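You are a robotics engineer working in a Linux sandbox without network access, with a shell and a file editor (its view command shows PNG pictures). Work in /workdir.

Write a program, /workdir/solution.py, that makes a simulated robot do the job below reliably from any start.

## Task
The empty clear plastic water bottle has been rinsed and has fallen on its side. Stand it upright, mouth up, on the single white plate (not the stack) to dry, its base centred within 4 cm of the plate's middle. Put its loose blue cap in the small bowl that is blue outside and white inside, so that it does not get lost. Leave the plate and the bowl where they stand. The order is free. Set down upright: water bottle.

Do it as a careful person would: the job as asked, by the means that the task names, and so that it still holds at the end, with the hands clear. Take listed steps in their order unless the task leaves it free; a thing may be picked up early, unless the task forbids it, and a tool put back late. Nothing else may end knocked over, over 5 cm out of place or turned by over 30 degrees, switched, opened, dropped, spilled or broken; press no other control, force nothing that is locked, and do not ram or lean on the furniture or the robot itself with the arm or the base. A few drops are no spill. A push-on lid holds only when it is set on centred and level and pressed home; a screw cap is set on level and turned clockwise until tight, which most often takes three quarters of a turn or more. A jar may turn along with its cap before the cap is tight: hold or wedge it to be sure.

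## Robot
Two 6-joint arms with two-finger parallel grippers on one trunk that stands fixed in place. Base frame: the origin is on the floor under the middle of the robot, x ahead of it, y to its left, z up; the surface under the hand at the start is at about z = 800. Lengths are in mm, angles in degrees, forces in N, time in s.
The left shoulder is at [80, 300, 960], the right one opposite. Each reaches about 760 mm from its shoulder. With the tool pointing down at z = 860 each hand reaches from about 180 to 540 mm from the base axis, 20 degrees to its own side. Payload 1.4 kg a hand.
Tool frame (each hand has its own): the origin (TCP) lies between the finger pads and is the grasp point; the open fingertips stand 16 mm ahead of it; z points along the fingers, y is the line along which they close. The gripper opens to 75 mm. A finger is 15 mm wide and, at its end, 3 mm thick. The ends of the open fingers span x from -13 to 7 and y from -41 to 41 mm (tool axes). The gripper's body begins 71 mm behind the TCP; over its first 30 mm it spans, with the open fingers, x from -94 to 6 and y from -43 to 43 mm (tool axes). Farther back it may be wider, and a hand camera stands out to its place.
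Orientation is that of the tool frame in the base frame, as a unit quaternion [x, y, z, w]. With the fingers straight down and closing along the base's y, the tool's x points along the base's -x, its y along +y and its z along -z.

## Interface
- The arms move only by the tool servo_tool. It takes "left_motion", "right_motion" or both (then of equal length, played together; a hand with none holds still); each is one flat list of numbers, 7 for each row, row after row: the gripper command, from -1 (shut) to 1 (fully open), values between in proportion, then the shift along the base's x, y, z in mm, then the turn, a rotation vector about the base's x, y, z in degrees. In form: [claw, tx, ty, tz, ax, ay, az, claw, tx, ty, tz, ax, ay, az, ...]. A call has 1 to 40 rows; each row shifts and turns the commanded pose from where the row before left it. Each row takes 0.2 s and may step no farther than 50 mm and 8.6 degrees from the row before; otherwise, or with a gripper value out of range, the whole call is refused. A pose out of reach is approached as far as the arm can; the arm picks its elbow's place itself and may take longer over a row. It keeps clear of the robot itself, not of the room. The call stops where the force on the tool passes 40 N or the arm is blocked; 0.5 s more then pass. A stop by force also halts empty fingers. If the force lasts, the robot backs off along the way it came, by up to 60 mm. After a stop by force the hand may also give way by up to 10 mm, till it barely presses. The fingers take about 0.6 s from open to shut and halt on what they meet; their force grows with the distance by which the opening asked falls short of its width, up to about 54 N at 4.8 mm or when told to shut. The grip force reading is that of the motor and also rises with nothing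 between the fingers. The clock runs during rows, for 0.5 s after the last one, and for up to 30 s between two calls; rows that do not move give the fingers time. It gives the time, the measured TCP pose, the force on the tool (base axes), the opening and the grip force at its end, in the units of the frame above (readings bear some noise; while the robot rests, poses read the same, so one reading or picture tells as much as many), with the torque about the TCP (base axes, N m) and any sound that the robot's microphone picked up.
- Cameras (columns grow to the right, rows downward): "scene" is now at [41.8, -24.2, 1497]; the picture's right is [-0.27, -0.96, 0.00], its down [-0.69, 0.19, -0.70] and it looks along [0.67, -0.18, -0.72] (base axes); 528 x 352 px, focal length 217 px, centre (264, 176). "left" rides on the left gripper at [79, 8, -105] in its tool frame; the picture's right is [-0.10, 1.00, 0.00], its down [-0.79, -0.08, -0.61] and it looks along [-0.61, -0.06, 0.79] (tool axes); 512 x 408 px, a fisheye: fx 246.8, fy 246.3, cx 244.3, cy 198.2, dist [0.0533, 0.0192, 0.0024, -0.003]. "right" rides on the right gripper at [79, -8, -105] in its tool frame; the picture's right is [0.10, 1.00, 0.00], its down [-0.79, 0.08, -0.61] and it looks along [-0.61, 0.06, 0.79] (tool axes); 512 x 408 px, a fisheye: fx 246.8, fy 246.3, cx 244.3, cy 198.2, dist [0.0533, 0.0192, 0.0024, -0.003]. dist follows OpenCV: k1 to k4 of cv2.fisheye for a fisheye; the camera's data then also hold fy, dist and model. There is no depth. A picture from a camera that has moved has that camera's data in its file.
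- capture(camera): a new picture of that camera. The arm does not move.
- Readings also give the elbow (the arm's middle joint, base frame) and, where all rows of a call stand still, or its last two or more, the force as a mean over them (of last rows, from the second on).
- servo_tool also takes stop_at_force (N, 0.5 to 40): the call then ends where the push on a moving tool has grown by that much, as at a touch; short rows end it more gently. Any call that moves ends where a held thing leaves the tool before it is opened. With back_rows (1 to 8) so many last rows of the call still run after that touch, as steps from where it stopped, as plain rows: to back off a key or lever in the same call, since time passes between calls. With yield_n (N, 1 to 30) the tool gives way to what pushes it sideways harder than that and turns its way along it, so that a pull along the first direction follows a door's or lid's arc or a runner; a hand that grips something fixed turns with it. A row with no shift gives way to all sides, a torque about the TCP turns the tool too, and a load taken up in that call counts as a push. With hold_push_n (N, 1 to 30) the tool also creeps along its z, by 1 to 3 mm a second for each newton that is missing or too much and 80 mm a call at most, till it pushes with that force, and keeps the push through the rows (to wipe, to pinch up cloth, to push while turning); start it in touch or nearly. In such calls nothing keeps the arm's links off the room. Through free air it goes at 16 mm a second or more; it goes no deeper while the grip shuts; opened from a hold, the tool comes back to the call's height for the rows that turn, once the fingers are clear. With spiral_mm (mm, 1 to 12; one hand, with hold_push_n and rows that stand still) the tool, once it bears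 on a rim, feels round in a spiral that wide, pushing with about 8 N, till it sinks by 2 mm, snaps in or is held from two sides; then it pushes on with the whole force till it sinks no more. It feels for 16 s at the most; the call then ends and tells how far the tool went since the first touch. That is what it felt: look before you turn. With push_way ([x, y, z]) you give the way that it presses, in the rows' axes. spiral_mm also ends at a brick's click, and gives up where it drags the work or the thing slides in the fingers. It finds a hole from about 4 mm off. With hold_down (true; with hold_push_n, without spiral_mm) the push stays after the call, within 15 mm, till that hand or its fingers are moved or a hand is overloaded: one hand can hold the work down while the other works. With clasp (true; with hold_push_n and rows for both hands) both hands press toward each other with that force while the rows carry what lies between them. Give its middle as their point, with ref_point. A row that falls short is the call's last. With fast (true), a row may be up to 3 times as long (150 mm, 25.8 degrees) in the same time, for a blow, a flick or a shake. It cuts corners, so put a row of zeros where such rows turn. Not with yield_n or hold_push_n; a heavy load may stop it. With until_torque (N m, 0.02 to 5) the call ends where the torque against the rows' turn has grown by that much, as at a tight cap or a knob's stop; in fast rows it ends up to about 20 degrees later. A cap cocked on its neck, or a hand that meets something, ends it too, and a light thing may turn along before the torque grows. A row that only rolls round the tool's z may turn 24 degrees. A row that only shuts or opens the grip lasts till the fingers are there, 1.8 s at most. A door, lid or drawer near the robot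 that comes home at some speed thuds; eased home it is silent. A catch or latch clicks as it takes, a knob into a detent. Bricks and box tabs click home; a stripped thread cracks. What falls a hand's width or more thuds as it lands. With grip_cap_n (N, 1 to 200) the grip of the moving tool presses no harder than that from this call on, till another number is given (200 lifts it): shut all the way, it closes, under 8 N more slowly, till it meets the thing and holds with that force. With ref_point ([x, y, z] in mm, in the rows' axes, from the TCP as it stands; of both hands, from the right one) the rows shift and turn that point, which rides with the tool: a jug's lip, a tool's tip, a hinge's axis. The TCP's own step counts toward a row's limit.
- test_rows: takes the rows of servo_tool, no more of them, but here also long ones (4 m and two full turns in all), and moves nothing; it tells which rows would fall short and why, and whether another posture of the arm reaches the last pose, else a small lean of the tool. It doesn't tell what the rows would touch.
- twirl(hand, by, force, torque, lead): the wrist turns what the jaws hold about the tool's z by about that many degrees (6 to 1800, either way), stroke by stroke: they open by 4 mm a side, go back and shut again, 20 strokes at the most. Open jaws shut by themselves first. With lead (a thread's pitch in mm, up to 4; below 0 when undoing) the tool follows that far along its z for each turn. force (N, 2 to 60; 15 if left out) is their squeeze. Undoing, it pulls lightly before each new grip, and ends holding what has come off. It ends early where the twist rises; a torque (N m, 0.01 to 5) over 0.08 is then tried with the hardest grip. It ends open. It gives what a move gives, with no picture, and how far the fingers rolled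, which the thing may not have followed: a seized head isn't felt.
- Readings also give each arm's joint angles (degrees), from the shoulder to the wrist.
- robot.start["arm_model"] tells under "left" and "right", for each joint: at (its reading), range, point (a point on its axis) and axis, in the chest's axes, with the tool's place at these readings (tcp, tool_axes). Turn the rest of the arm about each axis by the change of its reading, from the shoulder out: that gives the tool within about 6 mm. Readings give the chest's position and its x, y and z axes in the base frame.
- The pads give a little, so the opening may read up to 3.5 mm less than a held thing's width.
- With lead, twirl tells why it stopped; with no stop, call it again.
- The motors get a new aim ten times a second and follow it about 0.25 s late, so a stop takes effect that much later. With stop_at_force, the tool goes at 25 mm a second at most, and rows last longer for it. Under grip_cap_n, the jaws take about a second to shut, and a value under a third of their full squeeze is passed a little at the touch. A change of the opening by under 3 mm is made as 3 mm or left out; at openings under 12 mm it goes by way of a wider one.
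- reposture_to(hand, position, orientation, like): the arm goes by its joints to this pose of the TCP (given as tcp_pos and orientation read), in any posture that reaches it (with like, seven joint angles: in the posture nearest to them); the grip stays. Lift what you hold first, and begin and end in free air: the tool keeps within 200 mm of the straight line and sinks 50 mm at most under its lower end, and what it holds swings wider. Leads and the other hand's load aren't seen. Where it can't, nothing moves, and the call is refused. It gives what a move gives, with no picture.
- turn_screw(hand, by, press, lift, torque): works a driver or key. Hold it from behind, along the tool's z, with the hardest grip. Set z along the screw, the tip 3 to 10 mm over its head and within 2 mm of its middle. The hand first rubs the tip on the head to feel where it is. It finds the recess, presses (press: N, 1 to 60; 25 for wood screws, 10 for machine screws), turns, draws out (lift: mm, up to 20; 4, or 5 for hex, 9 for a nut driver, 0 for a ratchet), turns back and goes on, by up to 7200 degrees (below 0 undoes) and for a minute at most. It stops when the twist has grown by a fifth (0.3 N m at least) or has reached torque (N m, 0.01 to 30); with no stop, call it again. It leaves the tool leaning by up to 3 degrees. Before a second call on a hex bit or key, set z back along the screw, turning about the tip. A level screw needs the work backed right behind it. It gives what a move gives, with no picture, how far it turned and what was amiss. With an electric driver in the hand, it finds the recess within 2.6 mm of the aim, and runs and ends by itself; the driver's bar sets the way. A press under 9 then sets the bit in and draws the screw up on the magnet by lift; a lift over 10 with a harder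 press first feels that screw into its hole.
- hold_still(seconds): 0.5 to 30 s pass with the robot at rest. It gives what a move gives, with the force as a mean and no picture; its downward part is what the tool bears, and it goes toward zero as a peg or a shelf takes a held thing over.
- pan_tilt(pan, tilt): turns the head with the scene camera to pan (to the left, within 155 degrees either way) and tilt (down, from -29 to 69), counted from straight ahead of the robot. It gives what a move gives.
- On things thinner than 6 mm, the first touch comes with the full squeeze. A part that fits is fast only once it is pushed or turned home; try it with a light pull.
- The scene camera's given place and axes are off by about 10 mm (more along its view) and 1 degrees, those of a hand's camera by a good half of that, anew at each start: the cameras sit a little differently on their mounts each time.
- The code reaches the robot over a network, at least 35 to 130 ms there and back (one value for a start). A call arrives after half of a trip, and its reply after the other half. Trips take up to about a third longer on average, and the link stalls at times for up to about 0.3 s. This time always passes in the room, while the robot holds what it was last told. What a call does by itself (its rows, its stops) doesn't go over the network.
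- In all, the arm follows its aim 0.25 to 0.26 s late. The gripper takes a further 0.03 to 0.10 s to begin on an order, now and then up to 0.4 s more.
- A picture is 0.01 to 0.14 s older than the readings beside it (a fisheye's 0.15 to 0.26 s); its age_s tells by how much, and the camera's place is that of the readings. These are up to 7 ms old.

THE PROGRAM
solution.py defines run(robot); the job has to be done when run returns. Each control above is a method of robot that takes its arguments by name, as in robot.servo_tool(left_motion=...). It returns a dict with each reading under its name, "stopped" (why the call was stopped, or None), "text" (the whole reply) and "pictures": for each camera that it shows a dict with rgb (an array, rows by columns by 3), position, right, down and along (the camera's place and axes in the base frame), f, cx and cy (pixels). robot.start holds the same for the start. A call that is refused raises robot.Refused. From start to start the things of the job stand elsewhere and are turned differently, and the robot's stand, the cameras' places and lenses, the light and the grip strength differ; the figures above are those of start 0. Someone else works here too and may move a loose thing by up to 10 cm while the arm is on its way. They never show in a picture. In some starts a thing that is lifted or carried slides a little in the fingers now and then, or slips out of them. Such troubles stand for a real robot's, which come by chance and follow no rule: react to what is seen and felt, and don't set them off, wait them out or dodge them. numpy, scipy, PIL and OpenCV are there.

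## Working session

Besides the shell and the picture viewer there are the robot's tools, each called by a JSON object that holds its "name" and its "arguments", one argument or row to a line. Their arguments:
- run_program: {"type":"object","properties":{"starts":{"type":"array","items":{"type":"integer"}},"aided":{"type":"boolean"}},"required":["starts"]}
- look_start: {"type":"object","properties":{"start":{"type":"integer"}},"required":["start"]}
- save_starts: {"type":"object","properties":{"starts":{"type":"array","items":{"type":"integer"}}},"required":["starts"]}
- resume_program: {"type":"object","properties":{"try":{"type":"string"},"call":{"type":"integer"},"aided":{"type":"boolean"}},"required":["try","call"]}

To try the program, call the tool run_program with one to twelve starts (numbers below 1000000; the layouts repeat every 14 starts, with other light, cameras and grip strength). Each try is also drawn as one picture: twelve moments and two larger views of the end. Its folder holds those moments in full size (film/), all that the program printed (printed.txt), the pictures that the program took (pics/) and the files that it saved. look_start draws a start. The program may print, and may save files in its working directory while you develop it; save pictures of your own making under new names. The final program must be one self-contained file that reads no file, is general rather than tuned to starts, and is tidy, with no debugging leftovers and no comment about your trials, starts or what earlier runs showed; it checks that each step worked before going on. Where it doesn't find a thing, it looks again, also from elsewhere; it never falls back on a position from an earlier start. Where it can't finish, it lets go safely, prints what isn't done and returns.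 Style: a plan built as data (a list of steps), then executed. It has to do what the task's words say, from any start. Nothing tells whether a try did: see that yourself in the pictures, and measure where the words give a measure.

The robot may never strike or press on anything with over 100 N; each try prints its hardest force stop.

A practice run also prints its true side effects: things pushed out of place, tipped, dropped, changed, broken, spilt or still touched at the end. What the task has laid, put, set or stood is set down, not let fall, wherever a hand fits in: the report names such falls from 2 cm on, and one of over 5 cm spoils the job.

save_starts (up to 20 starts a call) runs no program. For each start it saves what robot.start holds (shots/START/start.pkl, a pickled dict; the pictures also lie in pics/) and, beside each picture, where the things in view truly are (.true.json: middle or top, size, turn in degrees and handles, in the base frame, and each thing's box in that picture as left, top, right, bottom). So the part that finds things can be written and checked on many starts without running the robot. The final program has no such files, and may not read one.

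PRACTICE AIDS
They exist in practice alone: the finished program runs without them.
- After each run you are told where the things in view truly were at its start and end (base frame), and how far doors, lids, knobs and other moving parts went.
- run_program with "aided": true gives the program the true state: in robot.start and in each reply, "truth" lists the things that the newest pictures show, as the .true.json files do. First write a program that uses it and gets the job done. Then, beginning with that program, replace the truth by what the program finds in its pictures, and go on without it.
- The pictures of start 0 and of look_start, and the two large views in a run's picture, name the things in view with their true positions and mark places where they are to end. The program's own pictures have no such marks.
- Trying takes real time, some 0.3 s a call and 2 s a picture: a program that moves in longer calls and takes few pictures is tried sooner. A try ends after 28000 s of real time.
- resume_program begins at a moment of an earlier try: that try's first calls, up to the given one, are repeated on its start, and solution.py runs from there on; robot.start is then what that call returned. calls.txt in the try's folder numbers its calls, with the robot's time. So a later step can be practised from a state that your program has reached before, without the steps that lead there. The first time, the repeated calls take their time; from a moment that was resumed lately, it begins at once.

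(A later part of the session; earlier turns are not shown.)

```bash
cd /workdir && cat parts/e_job.py parts/f_steps.py
```

```text
# ---------------------------------------------------------------- grasps

# A grip on the bottle: how far the fingers slant towards the camera's side, at what height they hold,
# on which side the camera is (1: the base's), and how much less it is liked than the first.
Grip = namedtuple("Grip", "slant height side handicap")
STANDING_GRIPS = [Grip(12, 22, 1, 0), Grip(20, 22, 1, 2), Grip(12, 0, 1, 3), Grip(20, 0, 1, 4)]
TURNING_GRIPS = [Grip(slant, 22 * side, side, abs(slant) / 4 + 2 * (side < 0))
                 for slant in (12, 0, -12) for side in (1, -1)]
# A planned grasp: margin is the least that is left of reach and room, deeper how much farther the fingers may go in.
Grasp = namedtuple("Grasp", "merit margin arm grip inward deeper")


def bottle_grasp_pose(bottle, grip, inward):
    """The tool's pose with the bottle between the fingers, which come in across it along inward."""
    axis = grip.side * bottle.axis
    inward = unit(inward - (inward @ axis)[..., None] * axis)
    cos, sin = np.cos(np.radians(grip.slant)), np.sin(np.radians(grip.slant))
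    z, x = cos * inward - sin * axis, -cos * axis - sin * inward
    return bottle.at(grip.height) - 5 * z, np.stack([x, np.cross(z, x), z], -1)


def standing_pose(held, base, yaw):
    """The tool's pose that stands the held bottle (tool frame) on the point base, the fingers pointing along yaw."""
    rot = swing_onto(held.axis, UP)
    rot = turn((np.asarray(yaw)[..., None] - np.degrees(np.arctan2(rot[1, 2], rot[0, 2]))) * UP) @ rot
    return base - rot @ held.at(BASE), rot


def best_standing_yaw(arm, held):
    """The heading from which the arm can stand the bottle on the plate and withdraw, and the margin that is left."""
    base = arm.room.plate_floor()
    yaws = arm.bearing(base) + np.arange(-180, 180, 5)
    pos, rot = standing_pose(held, base, yaws)
    slack = np.min([arm.slack(pos + shift, rot) for shift in (0, 45 * UP, -70 * rot[..., 2])], 0)
    clear = arm.room.clearance(placed(hand_points(OPEN), pos, rot), mind_bottle=False)
    margin = np.minimum(slack + 4, clear - 2).clip(max=12)
    best = np.argmax(margin - 0.03 * np.abs(arm.joints(pos, rot)[:, 4]))
    return yaws[best], margin[best]


def plan_bottle_grasp(arms, bottle, grips):
    """The grasp that leaves most reach and room. A standing grip must also be fit to stand the bottle up."""
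    sunk = np.clip(hull(bottle, BOTTLE_OUTLINE)[:, 2].min() - COUNTER, -6, 6) * UP
    inwards, grasps = circle([0, 0, 0], bottle.axis, 1.0, 90), []
    for arm, grip in product(arms, grips):
        pos, rot = bottle_grasp_pose(bottle, grip, inwards)
        slack = np.minimum(arm.slack(pos, rot), arm.slack(pos - 45 * rot[..., 2], rot)).clip(max=8) + 4
        if grip in STANDING_GRIPS:
            slack = slack.clip(max=best_standing_yaw(arm, bottle.seen_from(pos[0], rot[0]))[1])
        clear = arm.room.clearance(placed(hand_points(OPEN), pos - sunk, rot), COUNTER - 4, False).clip(max=14)
        margin = np.minimum(slack, clear)
        strain = 0.02 * np.abs(arm.joints(pos, rot)[:, [0, 4]]).sum(-1)
        merit = 2 * margin + slack + clear - 6 * inwards[:, 2] - strain - grip.handicap
        best = np.argmax(merit)
        grasps.append(Grasp(merit[best], margin[best], arm, grip, inwards[best], np.clip(clear[best] - 9, 0, 5)))
    return max(grasps, key=lambda grasp: grasp.merit)


def plan_laying_pose(arms, grasp):
    """The tool's pose that lays the bottle, held by that grasp, over the plate where a standing grip can take it."""
    options = []
    for yaw in range(0, 360, 15):
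        laid = Found(grasp.arm.room.plate_floor() + (BOTTLE_RADIUS + 10) * UP - 15 * heading(yaw), heading(yaw))
        down, up = plan_bottle_grasp([grasp.arm], laid, [grasp.grip]), plan_bottle_grasp(arms, laid, STANDING_GRIPS)
        options.append((min(down.merit, up.merit) + 0.2 * up.merit, bottle_grasp_pose(laid, down.grip, down.inward)))
    return max(options, key=lambda option: option[0])[1]


def cap_grasp_pose(cap, rot, above):
    """The cap between the ends of the fingers, which stay that far above what it lies on."""
    height = above - CAP_HEIGHT / 2 - (np.array(FINGER_OUTLINE) @ np.swapaxes(rot, -1, -2))[..., 2].min(-1)
    ahead = (2.5 * rot[..., 2, 0] - height) / rot[..., 2, 2]
    return cap.centre + 2.5 * rot[..., 0] - ahead[..., None] * rot[..., 2], rot


def plan_cap_grasp(arms, room):
    """The arm and the orientation that leave most room round the cap, and keep it in the camera's sight."""
    cap, bowl, options = room.cap, room.bowl, []
    angles = np.array(list(product(range(-90, 91, 10), (8, 15, 22, 30, 38))))
    sight = np.array([0, 0, 16]) + np.linspace(0.2, 0.9, 12)[:, None] * CAMERA
    for arm in arms:
        rot = np.array([pointing(arm.bearing(cap.centre) + yaw, lean) for yaw, lean in angles])
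        pos = cap_grasp_pose(cap, rot, 2)[0]
        at_bowl = arm.slack(*arm.facing(bowl.at(-30), pointing(arm.bearing(bowl.centre), 15), 0))
        slack = np.minimum(arm.slack(pos, rot), arm.slack(pos + 60 * UP, rot)).clip(max=min(at_bowl + 5, 6))
        clear = room.clearance(placed(hand_points(CAP_OPENING), pos, rot), floor=0).clip(max=15)
        seen = room.clearance(placed(sight, pos, rot), floor=0).clip(max=12)
        merit = 3 * slack + clear + 0.7 * seen - np.abs(angles - [0, 15]) @ [0.03, 0.2]
        best = np.argmax(merit)
        options.append((merit[best], slack[best], arm, rot[best]))
    _, slack, arm, rot = max(options, key=lambda option: option[0])
    if slack < -4:
        raise Setback("no grasp reaches the cap")
    return arm, rot


# ---------------------------------------------------------------- the job

# How each thing is looked for: its finders, the score that it must reach, the y beyond which the left hand looks,
# and the hand's stance: how far over the thing it aims, from what distance and with what lean.
Kind = namedtuple("Kind", "name find fit least divide rise distance lean")


def round_finders(score, height):
    return partial(find_round, score, COUNTER + height), partial(fit_round, score)


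PLATE = Kind("plate", *round_finders(plate_score, PLATE_RIM), 0.5, -150, 40, 160, 38)
BOWL = Kind("bowl", *round_finders(bowl_score, BOWL_RIM), 0.45, 50, -10, 110, 10)
CAP = Kind("cap", *round_finders(cap_score, CAP_HEIGHT / 2), 0.42, 50, 0, 155, 10)
BOTTLE = Kind("bottle", find_bottle, fit_bottle, 0.28, -50, 0, 170, 15)
UPRIGHT_BOTTLE = BOTTLE._replace(rise=-35, distance=160, lean=38)
HEAD_POSES = ((-8, 55), (4, 60), (-22, 52))
SWEEP = [np.array([x, y, COUNTER + 45.0]) for y in (-100, 100, -300, 300, -480) for x in (440, 600)]


class Job:
    """The steps of the job. Each checks its own result, and raises Setback if that is not right."""

    def __init__(self, robot):
        self.robot, self.room = robot, Room()
        self.arms = [Arm(robot, name, self.room) for name in ("left", "right")]
        self.arm, self.head_poses = self.arms[0], cycle(HEAD_POSES)
        self.hints, self.head_errors = {}, {}
        self.taken_from = self.cap_in_hand = self.label = None

    def use(self, arm):
        if arm is not self.arm:
            self.arm.park()
        self.arm = arm
        return arm

    # Looking

    def overview(self):
        return View(self.robot.capture(camera="scene")["pictures"]["scene"])

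    def survey(self):
        """Note from the head camera, with the arms out of the way, where each thing seems to be."""
        for arm in self.arms:
            arm.park()
        pan, tilt = next(self.head_poses)
        self.robot.pan_tilt(pan=pan, tilt=tilt)
        view = self.overview()
        for kind, outline in ((PLATE, None), (BOWL, BOWL_OUTLINE), (BOTTLE, BOTTLE_OUTLINE), (CAP, None)):
            fits = self.hints[kind.name] = [fit for fit in kind.find(view) if fit.score > 0.5 * kind.least]
            setattr(self.room, kind.name, fits[0] if fits else None)
            if fits and outline:
                view.hide(hull(fits[0], outline))

    def view_of(self, kind, spot):
        """Bring a hand to where it sees that spot from well above the counter, and look."""
        left, right = self.arms
        arm = self.arm if self.arm.claw == -1 else self.use(left if spot[1] > kind.divide else right)
        stances = [arm.facing(spot + kind.rise * UP, pointing(arm.bearing(spot) + yaw, kind.lean), kind.distance + back)
                   for back in (0, 25, 50, 100) for yaw in (0, -35, 35)]
        arm.travel(*max(stances, key=lambda pose: min(
            self.room.clearance(placed(arm.points(), *pose), COUNTER + 95) - 35, 4 * arm.slack(*pose), 0)))
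        return arm.look()

    def sight(self, kind, view, near, within=150):
        """Measure a thing that should be near that point, if this view shows it."""
        if kind is CAP:
            view.hide(hull(self.room.bowl, BOWL_OUTLINE))
        fits = kind.find(view, near, within)
        if not fits or fits[0].score < kind.least:
            return None
        setattr(self.room, kind.name, fits[0])
        return fits[0]

    def seek(self, kind):
        """Look at a thing with a hand's camera: where it seemed to be, else all over the counter."""
        known, hints = getattr(self.room, kind.name), self.hints[kind.name]
        for spot in [fit.centre for fit in [known, *hints[1:3]] if fit] + SWEEP:
            for _ in range(3):
                view = self.view_of(kind, spot)
                fit = self.sight(kind, view, spot)
                if not fit:
                    break
                if level_gap(fit.centre, spot) < 50:
                    if hints and level_gap(fit.centre, hints[0].centre) < 45:
                        self.head_errors[kind.name] = (hints[0].centre - fit.centre) * [1, 1, 0]
                    return view
                spot = fit.centre
        raise Setback(f"the {kind.name} is not to be seen")

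    def track(self, kind, view):
        """Measure a thing again from close by."""
        last = getattr(self.room, kind.name)
        fit = kind.fit(view, last)
        if fit.score < kind.least or np.linalg.norm(fit.centre - last.centre) > 25:
            raise Setback(f"the {kind.name} is no longer where it was")
        setattr(self.room, kind.name, fit)
        return fit

    def check_grip(self, gaps, name):
        if not gaps[0] < self.arm.gap() < gaps[1]:
            raise Setback(f"the {name} is not in the fingers")

    # The cap

    def cap_is_in_bowl(self):
        view, bowl = self.seek(BOWL), self.room.bowl
        cap = refine(view, cap_score, Found(bowl.at(BOWL_FLOOR + CAP_HEIGHT / 2 - BOWL_RIM)), [10, 10, 3], 8)
        return cap.score > CAP.least and level_gap(cap.centre, bowl.centre) < 35

    def find_cap(self):
        view = self.seek(CAP)
        if self.room.plate:
            self.sight(PLATE, view, self.room.plate.centre, 60)

    def grasp_cap(self):
        arm, rot = plan_cap_grasp(self.arms, self.room)
        self.use(arm).grip(CAP_OPENING)
        arm.travel(*cap_grasp_pose(self.room.cap, rot, 65))
        for above in (22, 1.5):
            arm.slide(*cap_grasp_pose(self.track(CAP, arm.look()), rot, above))
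        cap = self.track(CAP, arm.look())
        self.taken_from = pos, rot = arm.pose()
        self.cap_in_hand = cap.seen_from(pos, rot).centre * [1, 0, 1]
        arm.grip(0, CAP_SQUEEZE)
        self.check_grip(CAP_GAPS, "cap")
        arm.slide(*arm.facing(pos + 45 * UP, rot, 0), within=10)
        self.check_grip(CAP_GAPS, "cap")

    def bowl_pose(self, above):
        """The tool's pose that holds the cap that far above the bowl's floor."""
        floor = self.room.bowl.centre + (BOWL_FLOOR - BOWL_RIM) * UP
        rot = self.arm.facing(floor + 90 * UP, pointing(self.arm.bearing(floor), 18), 0)[1]
        return floor + (CAP_HEIGHT / 2 + above) * UP - rot @ self.cap_in_hand, rot

    def carry_cap(self):
        for _ in range(3):
            aim = self.room.bowl.centre
            self.arm.travel(*self.bowl_pose(80))
            self.check_grip(CAP_GAPS, "cap")
            if not self.sight(BOWL, self.arm.look(), aim):
                self.seek(BOWL)
            elif level_gap(self.room.bowl.centre, aim) < 20:
                return
        raise Setback("the bowl is not under the cap")

    def lower_cap(self):
        self.arm.slide(*self.bowl_pose(3))
        self.check_grip(CAP_GAPS, "cap")

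    def release_cap(self):
        arm = self.arm
        arm.grip(CAP_RELEASE)
        pos, rot = arm.pose()
        arm.slide(*arm.facing(pos + 75 * UP, rot, 0), within=10)
        arm.grip(OPEN)

    # The bottle

    def bottle_is_on_plate(self):
        view, plate = self.seek(PLATE), self.room.plate
        fits = find_bottle(view, plate.centre, PLATE_RADIUS, lying=False)
        if not fits or fits[0].score < BOTTLE.least:
            return False
        bottle = self.room.bottle = fits[0]
        return angle_between(bottle.axis, UP) < 7 and level_gap(bottle.at(BASE / 2), plate.centre) < 31

    def find_bottle(self):
        view = self.seek(UPRIGHT_BOTTLE if self.room.bottle and self.room.bottle.axis[2] > 0.6 else BOTTLE)
        view.hide(hull(self.room.bottle, BOTTLE_OUTLINE))
        self.sight(PLATE, view, self.room.plate.centre, 60)

    def pick_bottle(self, grips):
        grasp = plan_bottle_grasp(self.arms, self.room.bottle, grips)
        if grasp.margin < -2:
            raise Setback("no grasp reaches the bottle")
        arm = self.use(grasp.arm)
        arm.grip(OPEN)
        arm.travel(*arm.facing(*bottle_grasp_pose(self.room.bottle, grasp.grip, grasp.inward), 105))
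        grasp = plan_bottle_grasp([arm], self.track(BOTTLE, arm.look()), [grasp.grip])
        for distance in (52, -grasp.deeper):
            arm.slide(*arm.facing(*bottle_grasp_pose(self.room.bottle, grasp.grip, grasp.inward), distance))
            view = arm.look()
            self.track(BOTTLE, view)
        self.taken_from = pos, rot = arm.pose()
        held = self.room.bottle.seen_from(pos, rot)
        if np.linalg.norm(held.at(grasp.grip.height) - [0, 0, 5]) > 14:
            raise Setback("the bottle is not between the fingers")
        self.label = view.seen_from(pos, rot), held
        arm.grip(0, BOTTLE_SQUEEZE)
        arm.load, self.room.bottle = Found(held.centre * [1, 0, 1], held.axis * [1, 0, 1]), None
        self.check_grip(BOTTLE_GAPS, "bottle")
        arm.slide(*arm.facing(pos + 50 * UP, rot, 0), within=10)
        self.held_bottle()
        return grasp

    def held_bottle(self):
        """Measure how the bottle sits in the fingers now."""
        self.check_grip(BOTTLE_GAPS, "bottle")
        view, pose = self.arm.look(), self.arm.pose()
        fit = follow_label(*self.label, view.seen_from(*pose))
        if fit.score < 0.45:
            raise Setback("the bottle has shifted in the fingers")
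        self.arm.load = fit
        return fit.carried(*pose)

    def bring_bottle_round(self):
        """If no standing grip can take the bottle as it lies, lay it over the plate in a handier direction."""
        if plan_bottle_grasp(self.arms, self.room.bottle, STANDING_GRIPS).margin > 0:
            return
        grasp = self.pick_bottle(TURNING_GRIPS)
        pos, rot = plan_laying_pose(self.arms, grasp)
        self.arm.travel(*self.arm.facing(pos + 30 * UP, rot, 0))
        self.held_bottle()
        self.arm.touch_down(70)
        self.release_bottle()
        self.find_bottle()

    def grasp_bottle(self):
        self.pick_bottle(STANDING_GRIPS)

    def plate_pose(self, above):
        """The tool's pose that holds the bottle upright that far above the plate's middle."""
        yaw, margin = best_standing_yaw(self.arm, self.arm.load)
        if margin < -2:
            raise Setback("the bottle cannot be stood from this grip")
        return standing_pose(self.arm.load, self.room.plate_floor() + above * UP, yaw)

    def plate_has_stayed(self):
        """The held bottle blocks the hand's camera, so the head's checks the plate, and follows it if it has moved."""
        view, aim = self.overview(), self.room.plate
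        view.pos -= np.median(list(self.head_errors.values()) or [np.zeros(3)], 0)
        for points in (hand_points(self.arm.gap()), hull(self.arm.load, BOTTLE_OUTLINE)):
            view.hide(placed(points, *self.arm.pose()))
        plate = max([PLATE.fit(view, aim), *PLATE.find(view, aim.centre, 150)], key=lambda fit: fit.score)
        if plate.score < 0.42:
            raise Setback("the plate is not under the bottle")
        if level_gap(plate.centre, aim.centre) > 18:
            self.room.plate = plate
        return self.room.plate is aim

    def turn_bottle(self):
        for _ in range(3):
            self.arm.travel(*self.plate_pose(42))
            self.held_bottle()
            if self.plate_has_stayed():
                return
        raise Setback("the plate is not under the bottle")

    def lower_bottle(self):
        for _ in range(4):
            self.arm.slide(*self.plate_pose(22), pace=10, within=4)
            if angle_between(self.held_bottle().axis, UP) < 2.5:
                break
        self.arm.touch_down(60)
        if angle_between(self.held_bottle().axis, UP) > 6:
            raise Setback("the bottle leans")

    def release_bottle(self):
        arm = self.arm
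        self.room.bottle, arm.load = arm.load.carried(*arm.pose()), None
        arm.grip(OPEN)
        arm.back_off(70)

    # After a setback

    def holding(self):
        return self.arm.claw == -1 and self.arm.gap() > 8

    def take_back(self):
        """Carry a thing that is still held firmly back to where it was taken."""
        arm = self.arm
        if self.holding() and (arm.load is None or arm.gap() > BOTTLE_GAPS[0]):
            pos, rot = self.taken_from
            arm.travel(*arm.facing(pos + 45 * UP, rot, 0))
            arm.slide(pos + 20 * UP, rot, within=4)

    def set_down(self):
        if self.holding():
            self.arm.touch_down(140)

    def let_go(self):
        if self.holding():
            self.arm.grip(OPEN if self.arm.load else CAP_RELEASE)
        self.arm.load = None

    def withdraw(self):
        self.arm.back_off(70)

    def open_hand(self):
        self.arm.grip(OPEN)


# ---------------------------------------------------------------- the plan

Errand = namedtuple("Errand", "goal is_done steps")
PLAN = [
    Errand("put the cap in the bowl", Job.cap_is_in_bowl,
           [Job.find_cap, Job.grasp_cap, Job.carry_cap, Job.lower_cap, Job.release_cap]),
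    Errand("stand the bottle on the plate", Job.bottle_is_on_plate,
           [Job.find_bottle, Job.bring_bottle_round, Job.grasp_bottle, Job.turn_bottle, Job.lower_bottle,
            Job.release_bottle]),
]
RECOVERY = [Job.take_back, Job.set_down, Job.let_go, Job.withdraw, Job.open_hand]


def carry_out(job, errand, attempts):
    """Work at an errand until a look shows it done; after a setback, let go and start from a new survey."""
    for _ in range(attempts):
        try:
            if not job.hints:
                job.survey()
            if errand.is_done(job):
                return True
            for step in errand.steps:
                step(job)
            if errand.is_done(job):
                return True
            raise Setback("the result does not look right")
        except (Setback, job.robot.Refused) as setback:
            print(f"Setback while trying to {errand.goal}: {setback}")
            job.hints = {}
            for step in RECOVERY:
                with suppress(Setback, job.robot.Refused):
                    step(job)
    return False


def run(robot):
    job = Job(robot)
    for errand in PLAN:
        carry_out(job, errand, attempts=4)
    undone = [errand.goal for errand in PLAN if not carry_out(job, errand, attempts=2)]
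    for arm in job.arms:
        with suppress(Setback, robot.Refused):
            arm.park()
    print(f"Not done: {'; '.join(undone)}" if undone else "Done: the bottle stands on the plate, the cap is in the bowl.")
```

```bash
cd /workdir && cat parts/z_dev.py build.sh faults.sh lib_dev.py; cat /tmp/v.py; ls /tmp/*.py; ls runs | tail -30
```

```text
# ---- development wrapper
import pickle, sys, time, traceback
np.set_printoptions(precision=1, suppress=True, linewidth=200)
LOG, TRUTH, STATE = [], {}, {}
def _caller():
    f, names = sys._getframe(2), []
    while f:
        if isinstance(f.f_locals.get('self'), Job) and f.f_code.co_name[0] not in '_<': names.append(f.f_code.co_name)
        f = f.f_back
    return '/'.join(names[::-1])
class Spy:
    def __init__(self, robot):
        self.r, self.Refused, self.start = robot, robot.Refused, robot.start
        STATE['last'] = robot.start; LOG.append(dict(tag='start', kw={}, reply=robot.start)); self.note(robot.start); self.n = 0
    def note(self, r):
        for t in r.get('truth') or []:
            if t['name'] in ('water bottle', 'lid', 'side plate', 'rice bowl'):
                old = TRUTH.get(t['name'])
                if old and (t['name'] in ('side plate', 'rice bowl') or not STATE.get('shut')) and np.linalg.norm(np.subtract(old['centre'], t['centre'])) > 4: print('   !! truth moved', STATE.get('n'), t['name'], old['centre'], t['centre'])
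                TRUTH[t['name']] = t
    def __getattr__(self, name):
        def call(**kw):
            assert self.n < 320, 'too long'
            m = kw.get('left_motion') or kw.get('right_motion'); was = STATE.get('claw'); STATE['claw'] = m[0] if m else was; STATE['shut'] = -1 in (was, STATE['claw'])
            tag = _caller(); r = _fault(self.r, name, kw, tag) or getattr(self.r, name)(**kw); self.n += 1; STATE['n'] = self.n
            if 'left_tcp_pos' in r: STATE['last'] = r
            LOG.append(dict(tag=tag, name=name, kw=kw, reply=r, last={k: v for k, v in STATE['last'].items() if k not in ('pictures', 'text', 'truth')}, n=self.n)); self.note(r)
            if r.get('stopped'): print('   STOP', self.n, r['stopped'])
            for l in r.get('text', '').split('\n'):
                if 'sound' in l or 'heard' in l: print('   ', self.n, l)
            return r
        return call
import os, random
RND = random.Random(os.urandom(8)); FAULTS = []
FAULT = dict(kind=RND.choice(FAULTS) if FAULTS else '')
def _fault(robot, name, kw, tag):
    k = FAULT['kind'].split(':')
    if name != 'servo_tool' or k[0] != 'drop' or k[1] not in tag: return None
    key = 'left_motion' if 'left_motion' in kw else 'right_motion'; m = kw[key]
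    if m[0] != -1 or len(m) < 28 or not np.any(np.reshape(m, (-1, 7))[:, 1:]): return None
    FAULT['kind'] = ''; share = RND.uniform(float(k[2]), float(k[3])); n = max(1, int(share * len(m) / 7))
    print(f'   !! injected drop in {tag} at {share:.2f}')
    robot.servo_tool(**{key: m[:7 * n] + [1.0 if 'bottle' in tag else 0.3, 0, 0, 0, 0, 0, 0] * 4}, grip_cap_n=200)
    r = dict(robot.servo_tool(**{key: [-1, 0, 0, 0, 0, 0, 0] * 5}, grip_cap_n=8)); r['stopped'] = 'injected: the held thing left the tool'
    return r
def _corrupt(job, step):
    k = FAULT['kind'].split(':')
    if k[0] == 'move' and k[1] == step:
        FAULT['kind'] = ''; d = RND.uniform(30, 100) * heading(RND.uniform(0, 360)); old = getattr(job.room, k[2])
        setattr(job.room, k[2], Found(old.centre + d, old.axis, old.score)); print(f'   !! injected belief shift of {k[2]} before {step}: {d}')
def _stepped(step):
    def outer(job): _corrupt(job, step.__name__); return step(job)
    return outer
for _e in PLAN: _e.steps[:] = [_stepped(x) for x in _e.steps]
def _truth(name):
    t = TRUTH.get({'plate': 'side plate', 'bowl': 'rice bowl', 'cap': 'lid', 'bottle': 'water bottle'}[name])
    return (np.array(t['centre']) + [0, 0, {'plate': 9, 'bowl': 28}.get(name, 0)], t['tilt']) if t else (np.zeros(3), 0)
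def _show(name, fit):
    if not fit: return f'{name} none'
    c, tilt = _truth(name); mid = fit.at((BASE + MOUTH) / 2) if name == 'bottle' else fit.centre
    return f"{name} {fit.score:.2f} at {mid.round()} " + (f"err {mid - c} " if TRUTH else '') + (f"tilt {angle_between(fit.axis, UP):.1f}/{tilt} hd {np.degrees(np.arctan2(fit.axis[1], fit.axis[0])):.0f}" if name == 'bottle' else '')
def _wrap(cls, name, after):
    inner = getattr(cls, name)
    def outer(self, *a, **k):
        try: out = inner(self, *a, **k)
        except Setback as e:
            if cls is Job: print(f'  {STATE.get("n")} {name} raised {e}')
            raise
        after(self, out, *a, **k); return out
    setattr(cls, name, outer)
def _moved(what):
    def after(arm, out, pos, rot, *a, **k):
        p, r = arm.pose()
        print(f"{STATE['n']} t{arm.readings['clock']:.0f} {arm.name} {what} {pos.round()} err {p - pos} {np.linalg.norm(turn_of(r @ rot.T)):.1f}deg slack {arm.slack(pos, rot):.0f} lean {angle_between(rot[:, 2], -UP):.0f} gap {arm.gap()}")
    return after
def _looked(arm, view):
    LOG[-1].update(view=(view.pos, view.axes, view.hidden), pose=arm.pose(), skew=arm.skew, load=arm.load and vars(arm.load), room={k: v and vars(v) for k, v in vars(arm.room).items()})
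    print(f"{STATE['n']}   look {LOG[-1]['tag']} skew {turn_of(arm.skew)}")
_wrap(Arm, 'slide', _moved('slide')); _wrap(Arm, 'travel', _moved('travel')); _wrap(Arm, 'look', _looked)
_wrap(Arm, 'grip', lambda arm, out, gap, *a: print(f"{STATE['n']} grip {gap} -> {arm.gap()} {arm.readings[arm.name + '_finger_force']}"))
_wrap(Arm, 'touch_down', lambda arm, out, d: print(f"{STATE['n']} touched", [round(e['last'][arm.name + '_tcp_pos'][2], 1) for e in LOG[-12:] if 'last' in e]))
_wrap(Job, 'sight', lambda job, out, kind, *a: print('     sight', _show(kind.name, out)))
_wrap(Job, 'track', lambda job, out, kind, *a: print('     track', _show(kind.name, out)))
_wrap(Job, 'held_bottle', lambda job, out, *a: print('     held', _show('bottle', out), 'grip', job.arm.load.at(22), 'slant', np.degrees(job.arm.load.axis[1:])))
_wrap(Job, 'survey', lambda job, out: [print('     hint', ' | '.join(_show(k, f) for f in h[:3])) for k, h in job.hints.items()])
_wrap(Job, 'plate_has_stayed', lambda job, out: print('     stayed', out, _show('plate', job.room.plate), list(job.head_errors.values())))
_wrap(Job, 'bottle_is_on_plate', lambda job, out: print('     on plate', out, _show('bottle', job.room.bottle)))
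_pbg = plan_bottle_grasp
def plan_bottle_grasp(arms, bottle, grips):
    g = _pbg(arms, bottle, grips)
    if sys._getframe(1).f_code.co_name != 'plan_laying_pose': print(f'     grasp {g.arm.name} {tuple(g.grip)} margin {g.margin:.1f} deeper {g.deeper:.0f} inward {g.inward}')
    return g
_run = run
def run(robot):
    import io
    real, buf = sys.stdout, io.StringIO(); sys.stdout = buf
    try: _run(Spy(robot))
    except Exception: traceback.print_exc(file=sys.stdout)
    finally:
        pickle.dump(LOG, open('log.pkl', 'wb')); sys.stdout = real; open('trace.txt', 'w').write(buf.getvalue())
        print('\n'.join(l[:200] for l in buf.getvalue().split('\n') if any(w in l for w in ('Setback', 'STOP', '!!', 'Done', 'Not done', 'Error', 'sound', 'File'))))
cd /workdir/parts; cat a0_const.py a_geom.py b_see.py c_kin.py d_arm.py e_job.py f_steps.py > ../clean.py
if [ "$1" = final ]; then cp ../clean.py ../solution.py; else cat ../clean.py z_dev.py > ../solution.py; fi
sh /workdir/build.sh; sed -i "s/FAULTS = \[\]/FAULTS = [$1]/" /workdir/solution.py
import pickle,json,os,numpy as np,cv2
def load(s):
    d=pickle.load(open(f'/workdir/shots/{s}/start.pkl','rb'))
    T={}
    for c in ['scene','left','right']:
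        for t in json.load(open(f'/workdir/shots/{s}/pics/000_{c}.true.json'))['things']:
            T[t['name']]=t
    return d,T
def project(p,P):
    P=np.asarray(P,float)-np.asarray(p['position'])
    x=P@np.asarray(p['right']);y=P@np.asarray(p['down']);z=P@np.asarray(p['along'])
    if p.get('model')=='fisheye':
        r=np.hypot(x,y)+1e-9;t=np.arctan2(r,z);k=p['dist']
        td=t*(1+k[0]*t**2+k[1]*t**4+k[2]*t**6+k[3]*t**8)
        return p['cx']+p['f']*td*x/r,p['cy']+p['fy']*td*y/r
    return p['cx']+p['f']*x/z,p['cy']+p['f']*y/z
def ray(v,uv):
    d=(np.asarray(uv,float)-v.centre)/v.focal
    if v.dist is not None:
        r=np.linalg.norm(d,axis=-1,keepdims=True)+1e-9
        ts=np.linspace(0,1.5,2000);t=np.interp(r,ts*np.polyval([*v.dist[::-1],1],ts*ts),ts)
        d=np.concatenate([d/r*np.sin(t),np.cos(t)],-1)
    else: d=np.concatenate([d,np.ones(d.shape[:-1]+(1,))],-1)
    return d@v.axes.T
def draw(v,sets,scale=2,crop=None):
    im=cv2.resize(np.ascontiguousarray(v.rgb[...,::-1]).astype(np.uint8),None,fx=scale,fy=scale,interpolation=cv2.INTER_CUBIC)
    for P,col in sets:
        for u in v.pixels(np.asarray(P).reshape(-1,3)):
            cv2.circle(im,tuple(int(round(x)) for x in (u+.5)*scale-.5),1,col,-1)
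    if crop is not None:
        x0,y0,x1,y1=[int(c*scale) for c in crop];im=im[max(y0,0):y1,max(x0,0):x1]
    return im
def sheet(ims,n,path='/tmp/m.png'):
    h=max(i.shape[0] for i in ims);w=max(i.shape[1] for i in ims)
    ims=[cv2.copyMakeBorder(i,0,h-i.shape[0],0,w-i.shape[1],0) for i in ims]
    while len(ims)%n: ims.append(np.zeros_like(ims[0]))
    cv2.imwrite(path,np.vstack([np.hstack(ims[i:i+n]) for i in range(0,len(ims),n)]))
STARTS=[s for s in range(20) if s not in (9,10)]
def showlog(run,tags,n=3,scale=1.0):
    L=pickle.load(open(f'/workdir/runs/{run}/log.pkl','rb'));ims=[]
    for t,r,s in L:
        if t in tags:
            for p in r['pictures'].values():
                im=cv2.resize(np.ascontiguousarray(p['rgb'][...,::-1]),None,fx=scale,fy=scale,interpolation=cv2.INTER_CUBIC);cv2.putText(im,t,(5,20),0,0.6,(0,255,255),2);ims.append(im)
    sheet(ims,n)
def pics(run,tags=None):
    L=pickle.load(open(f'/workdir/runs/{run}/log.pkl','rb'));out=[]
    for t,r,s in L:
        if r.get('pictures') and t!='start' and (tags is None or t in tags):
            for c,p in r['pictures'].items(): out.append((t,p,{x['name']:x for x in r.get('truth',[])},s))
    return out
def handpose(s,h):
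    from scipy.spatial.transform import Rotation
    return np.array(s[h+'_tcp_pos']),Rotation.from_quat(s[h+'_orientation']).as_matrix()
def loadlog(run): return pickle.load(open(f'/workdir/runs/{run}/log.pkl','rb'))
def entry(L,n): return [e for e in L if e.get('n')==n][0]
def viewof(e):
    from clean import View
    v=View(list(e['reply']['pictures'].values())[0])
    if 'view' in e:
        from clean import hide_hand
        v.pos,v.axes=e['view'][0],e['view'][1];hide_hand(v.seen_from(*e['pose']),e['last'][e['kw']['camera']+'_finger_gap'])
    return v
def truthof(e): return {t['name']:t for t in e['reply'].get('truth') or []}
def show(run,ns,n=3,scale=1.0):
    L=loadlog(run);ims=[]
    for k in ns:
        e=entry(L,k);im=draw(viewof(e),[],scale);cv2.putText(im,f"{k} {e['tag'][:30]}",(5,20),0,0.6,(0,255,255),2);ims.append(im)
    sheet(ims,n)
import sys;sys.path.insert(0,'/workdir')
from lib_dev import *
ims=[]
for a in sys.argv[2:]:
    run,ns=a.split(':');L=loadlog(run)
    for k in ns.split(','):
        if k.isdigit(): es=[entry(L,int(k))]
        else: es=[e for e in L[1:] if e['name']=='capture' and k in e['tag']]
        for e in es:
            im=draw(viewof(e),[],0.95);cv2.putText(im,f"{run[4:]} {e['n']} {e['tag'][:22]}",(5,20),0,0.6,(0,255,255),2);ims.append(im)
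sheet(ims,int(sys.argv[1]))
/tmp/a.py
/tmp/b.py
/tmp/c.py
/tmp/c2.py
/tmp/d.py
/tmp/d2.py
/tmp/e.py
/tmp/ev.py
/tmp/ev2.py
/tmp/ev3.py
/tmp/ev4.py
/tmp/ev5.py
/tmp/ev6.py
/tmp/f.py
/tmp/f2.py
/tmp/g.py
/tmp/h.py
/tmp/h2.py
/tmp/h3.py
/tmp/h4.py
/tmp/i.py
/tmp/mkset.py
/tmp/p.py
/tmp/q.py
/tmp/r.py
/tmp/s.py
/tmp/st.py
/tmp/t.py
/tmp/t1.py
/tmp/t2.py
/tmp/t3.py
/tmp/u.py
/tmp/v.py
009_start19
009_start20
009_start21
009_start22
009_start25
009_start26
009_start27
010_start22
010_start26
010_start28
010_start29
010_start30
010_start31
010_start32
010_start33
010_start34
010_start35
010_start36
010_start39
011_start26
012_start40
012_start41
012_start42
012_start43
012_start44
012_start45
012_start46
012_start47
012_start48
012_start49
```

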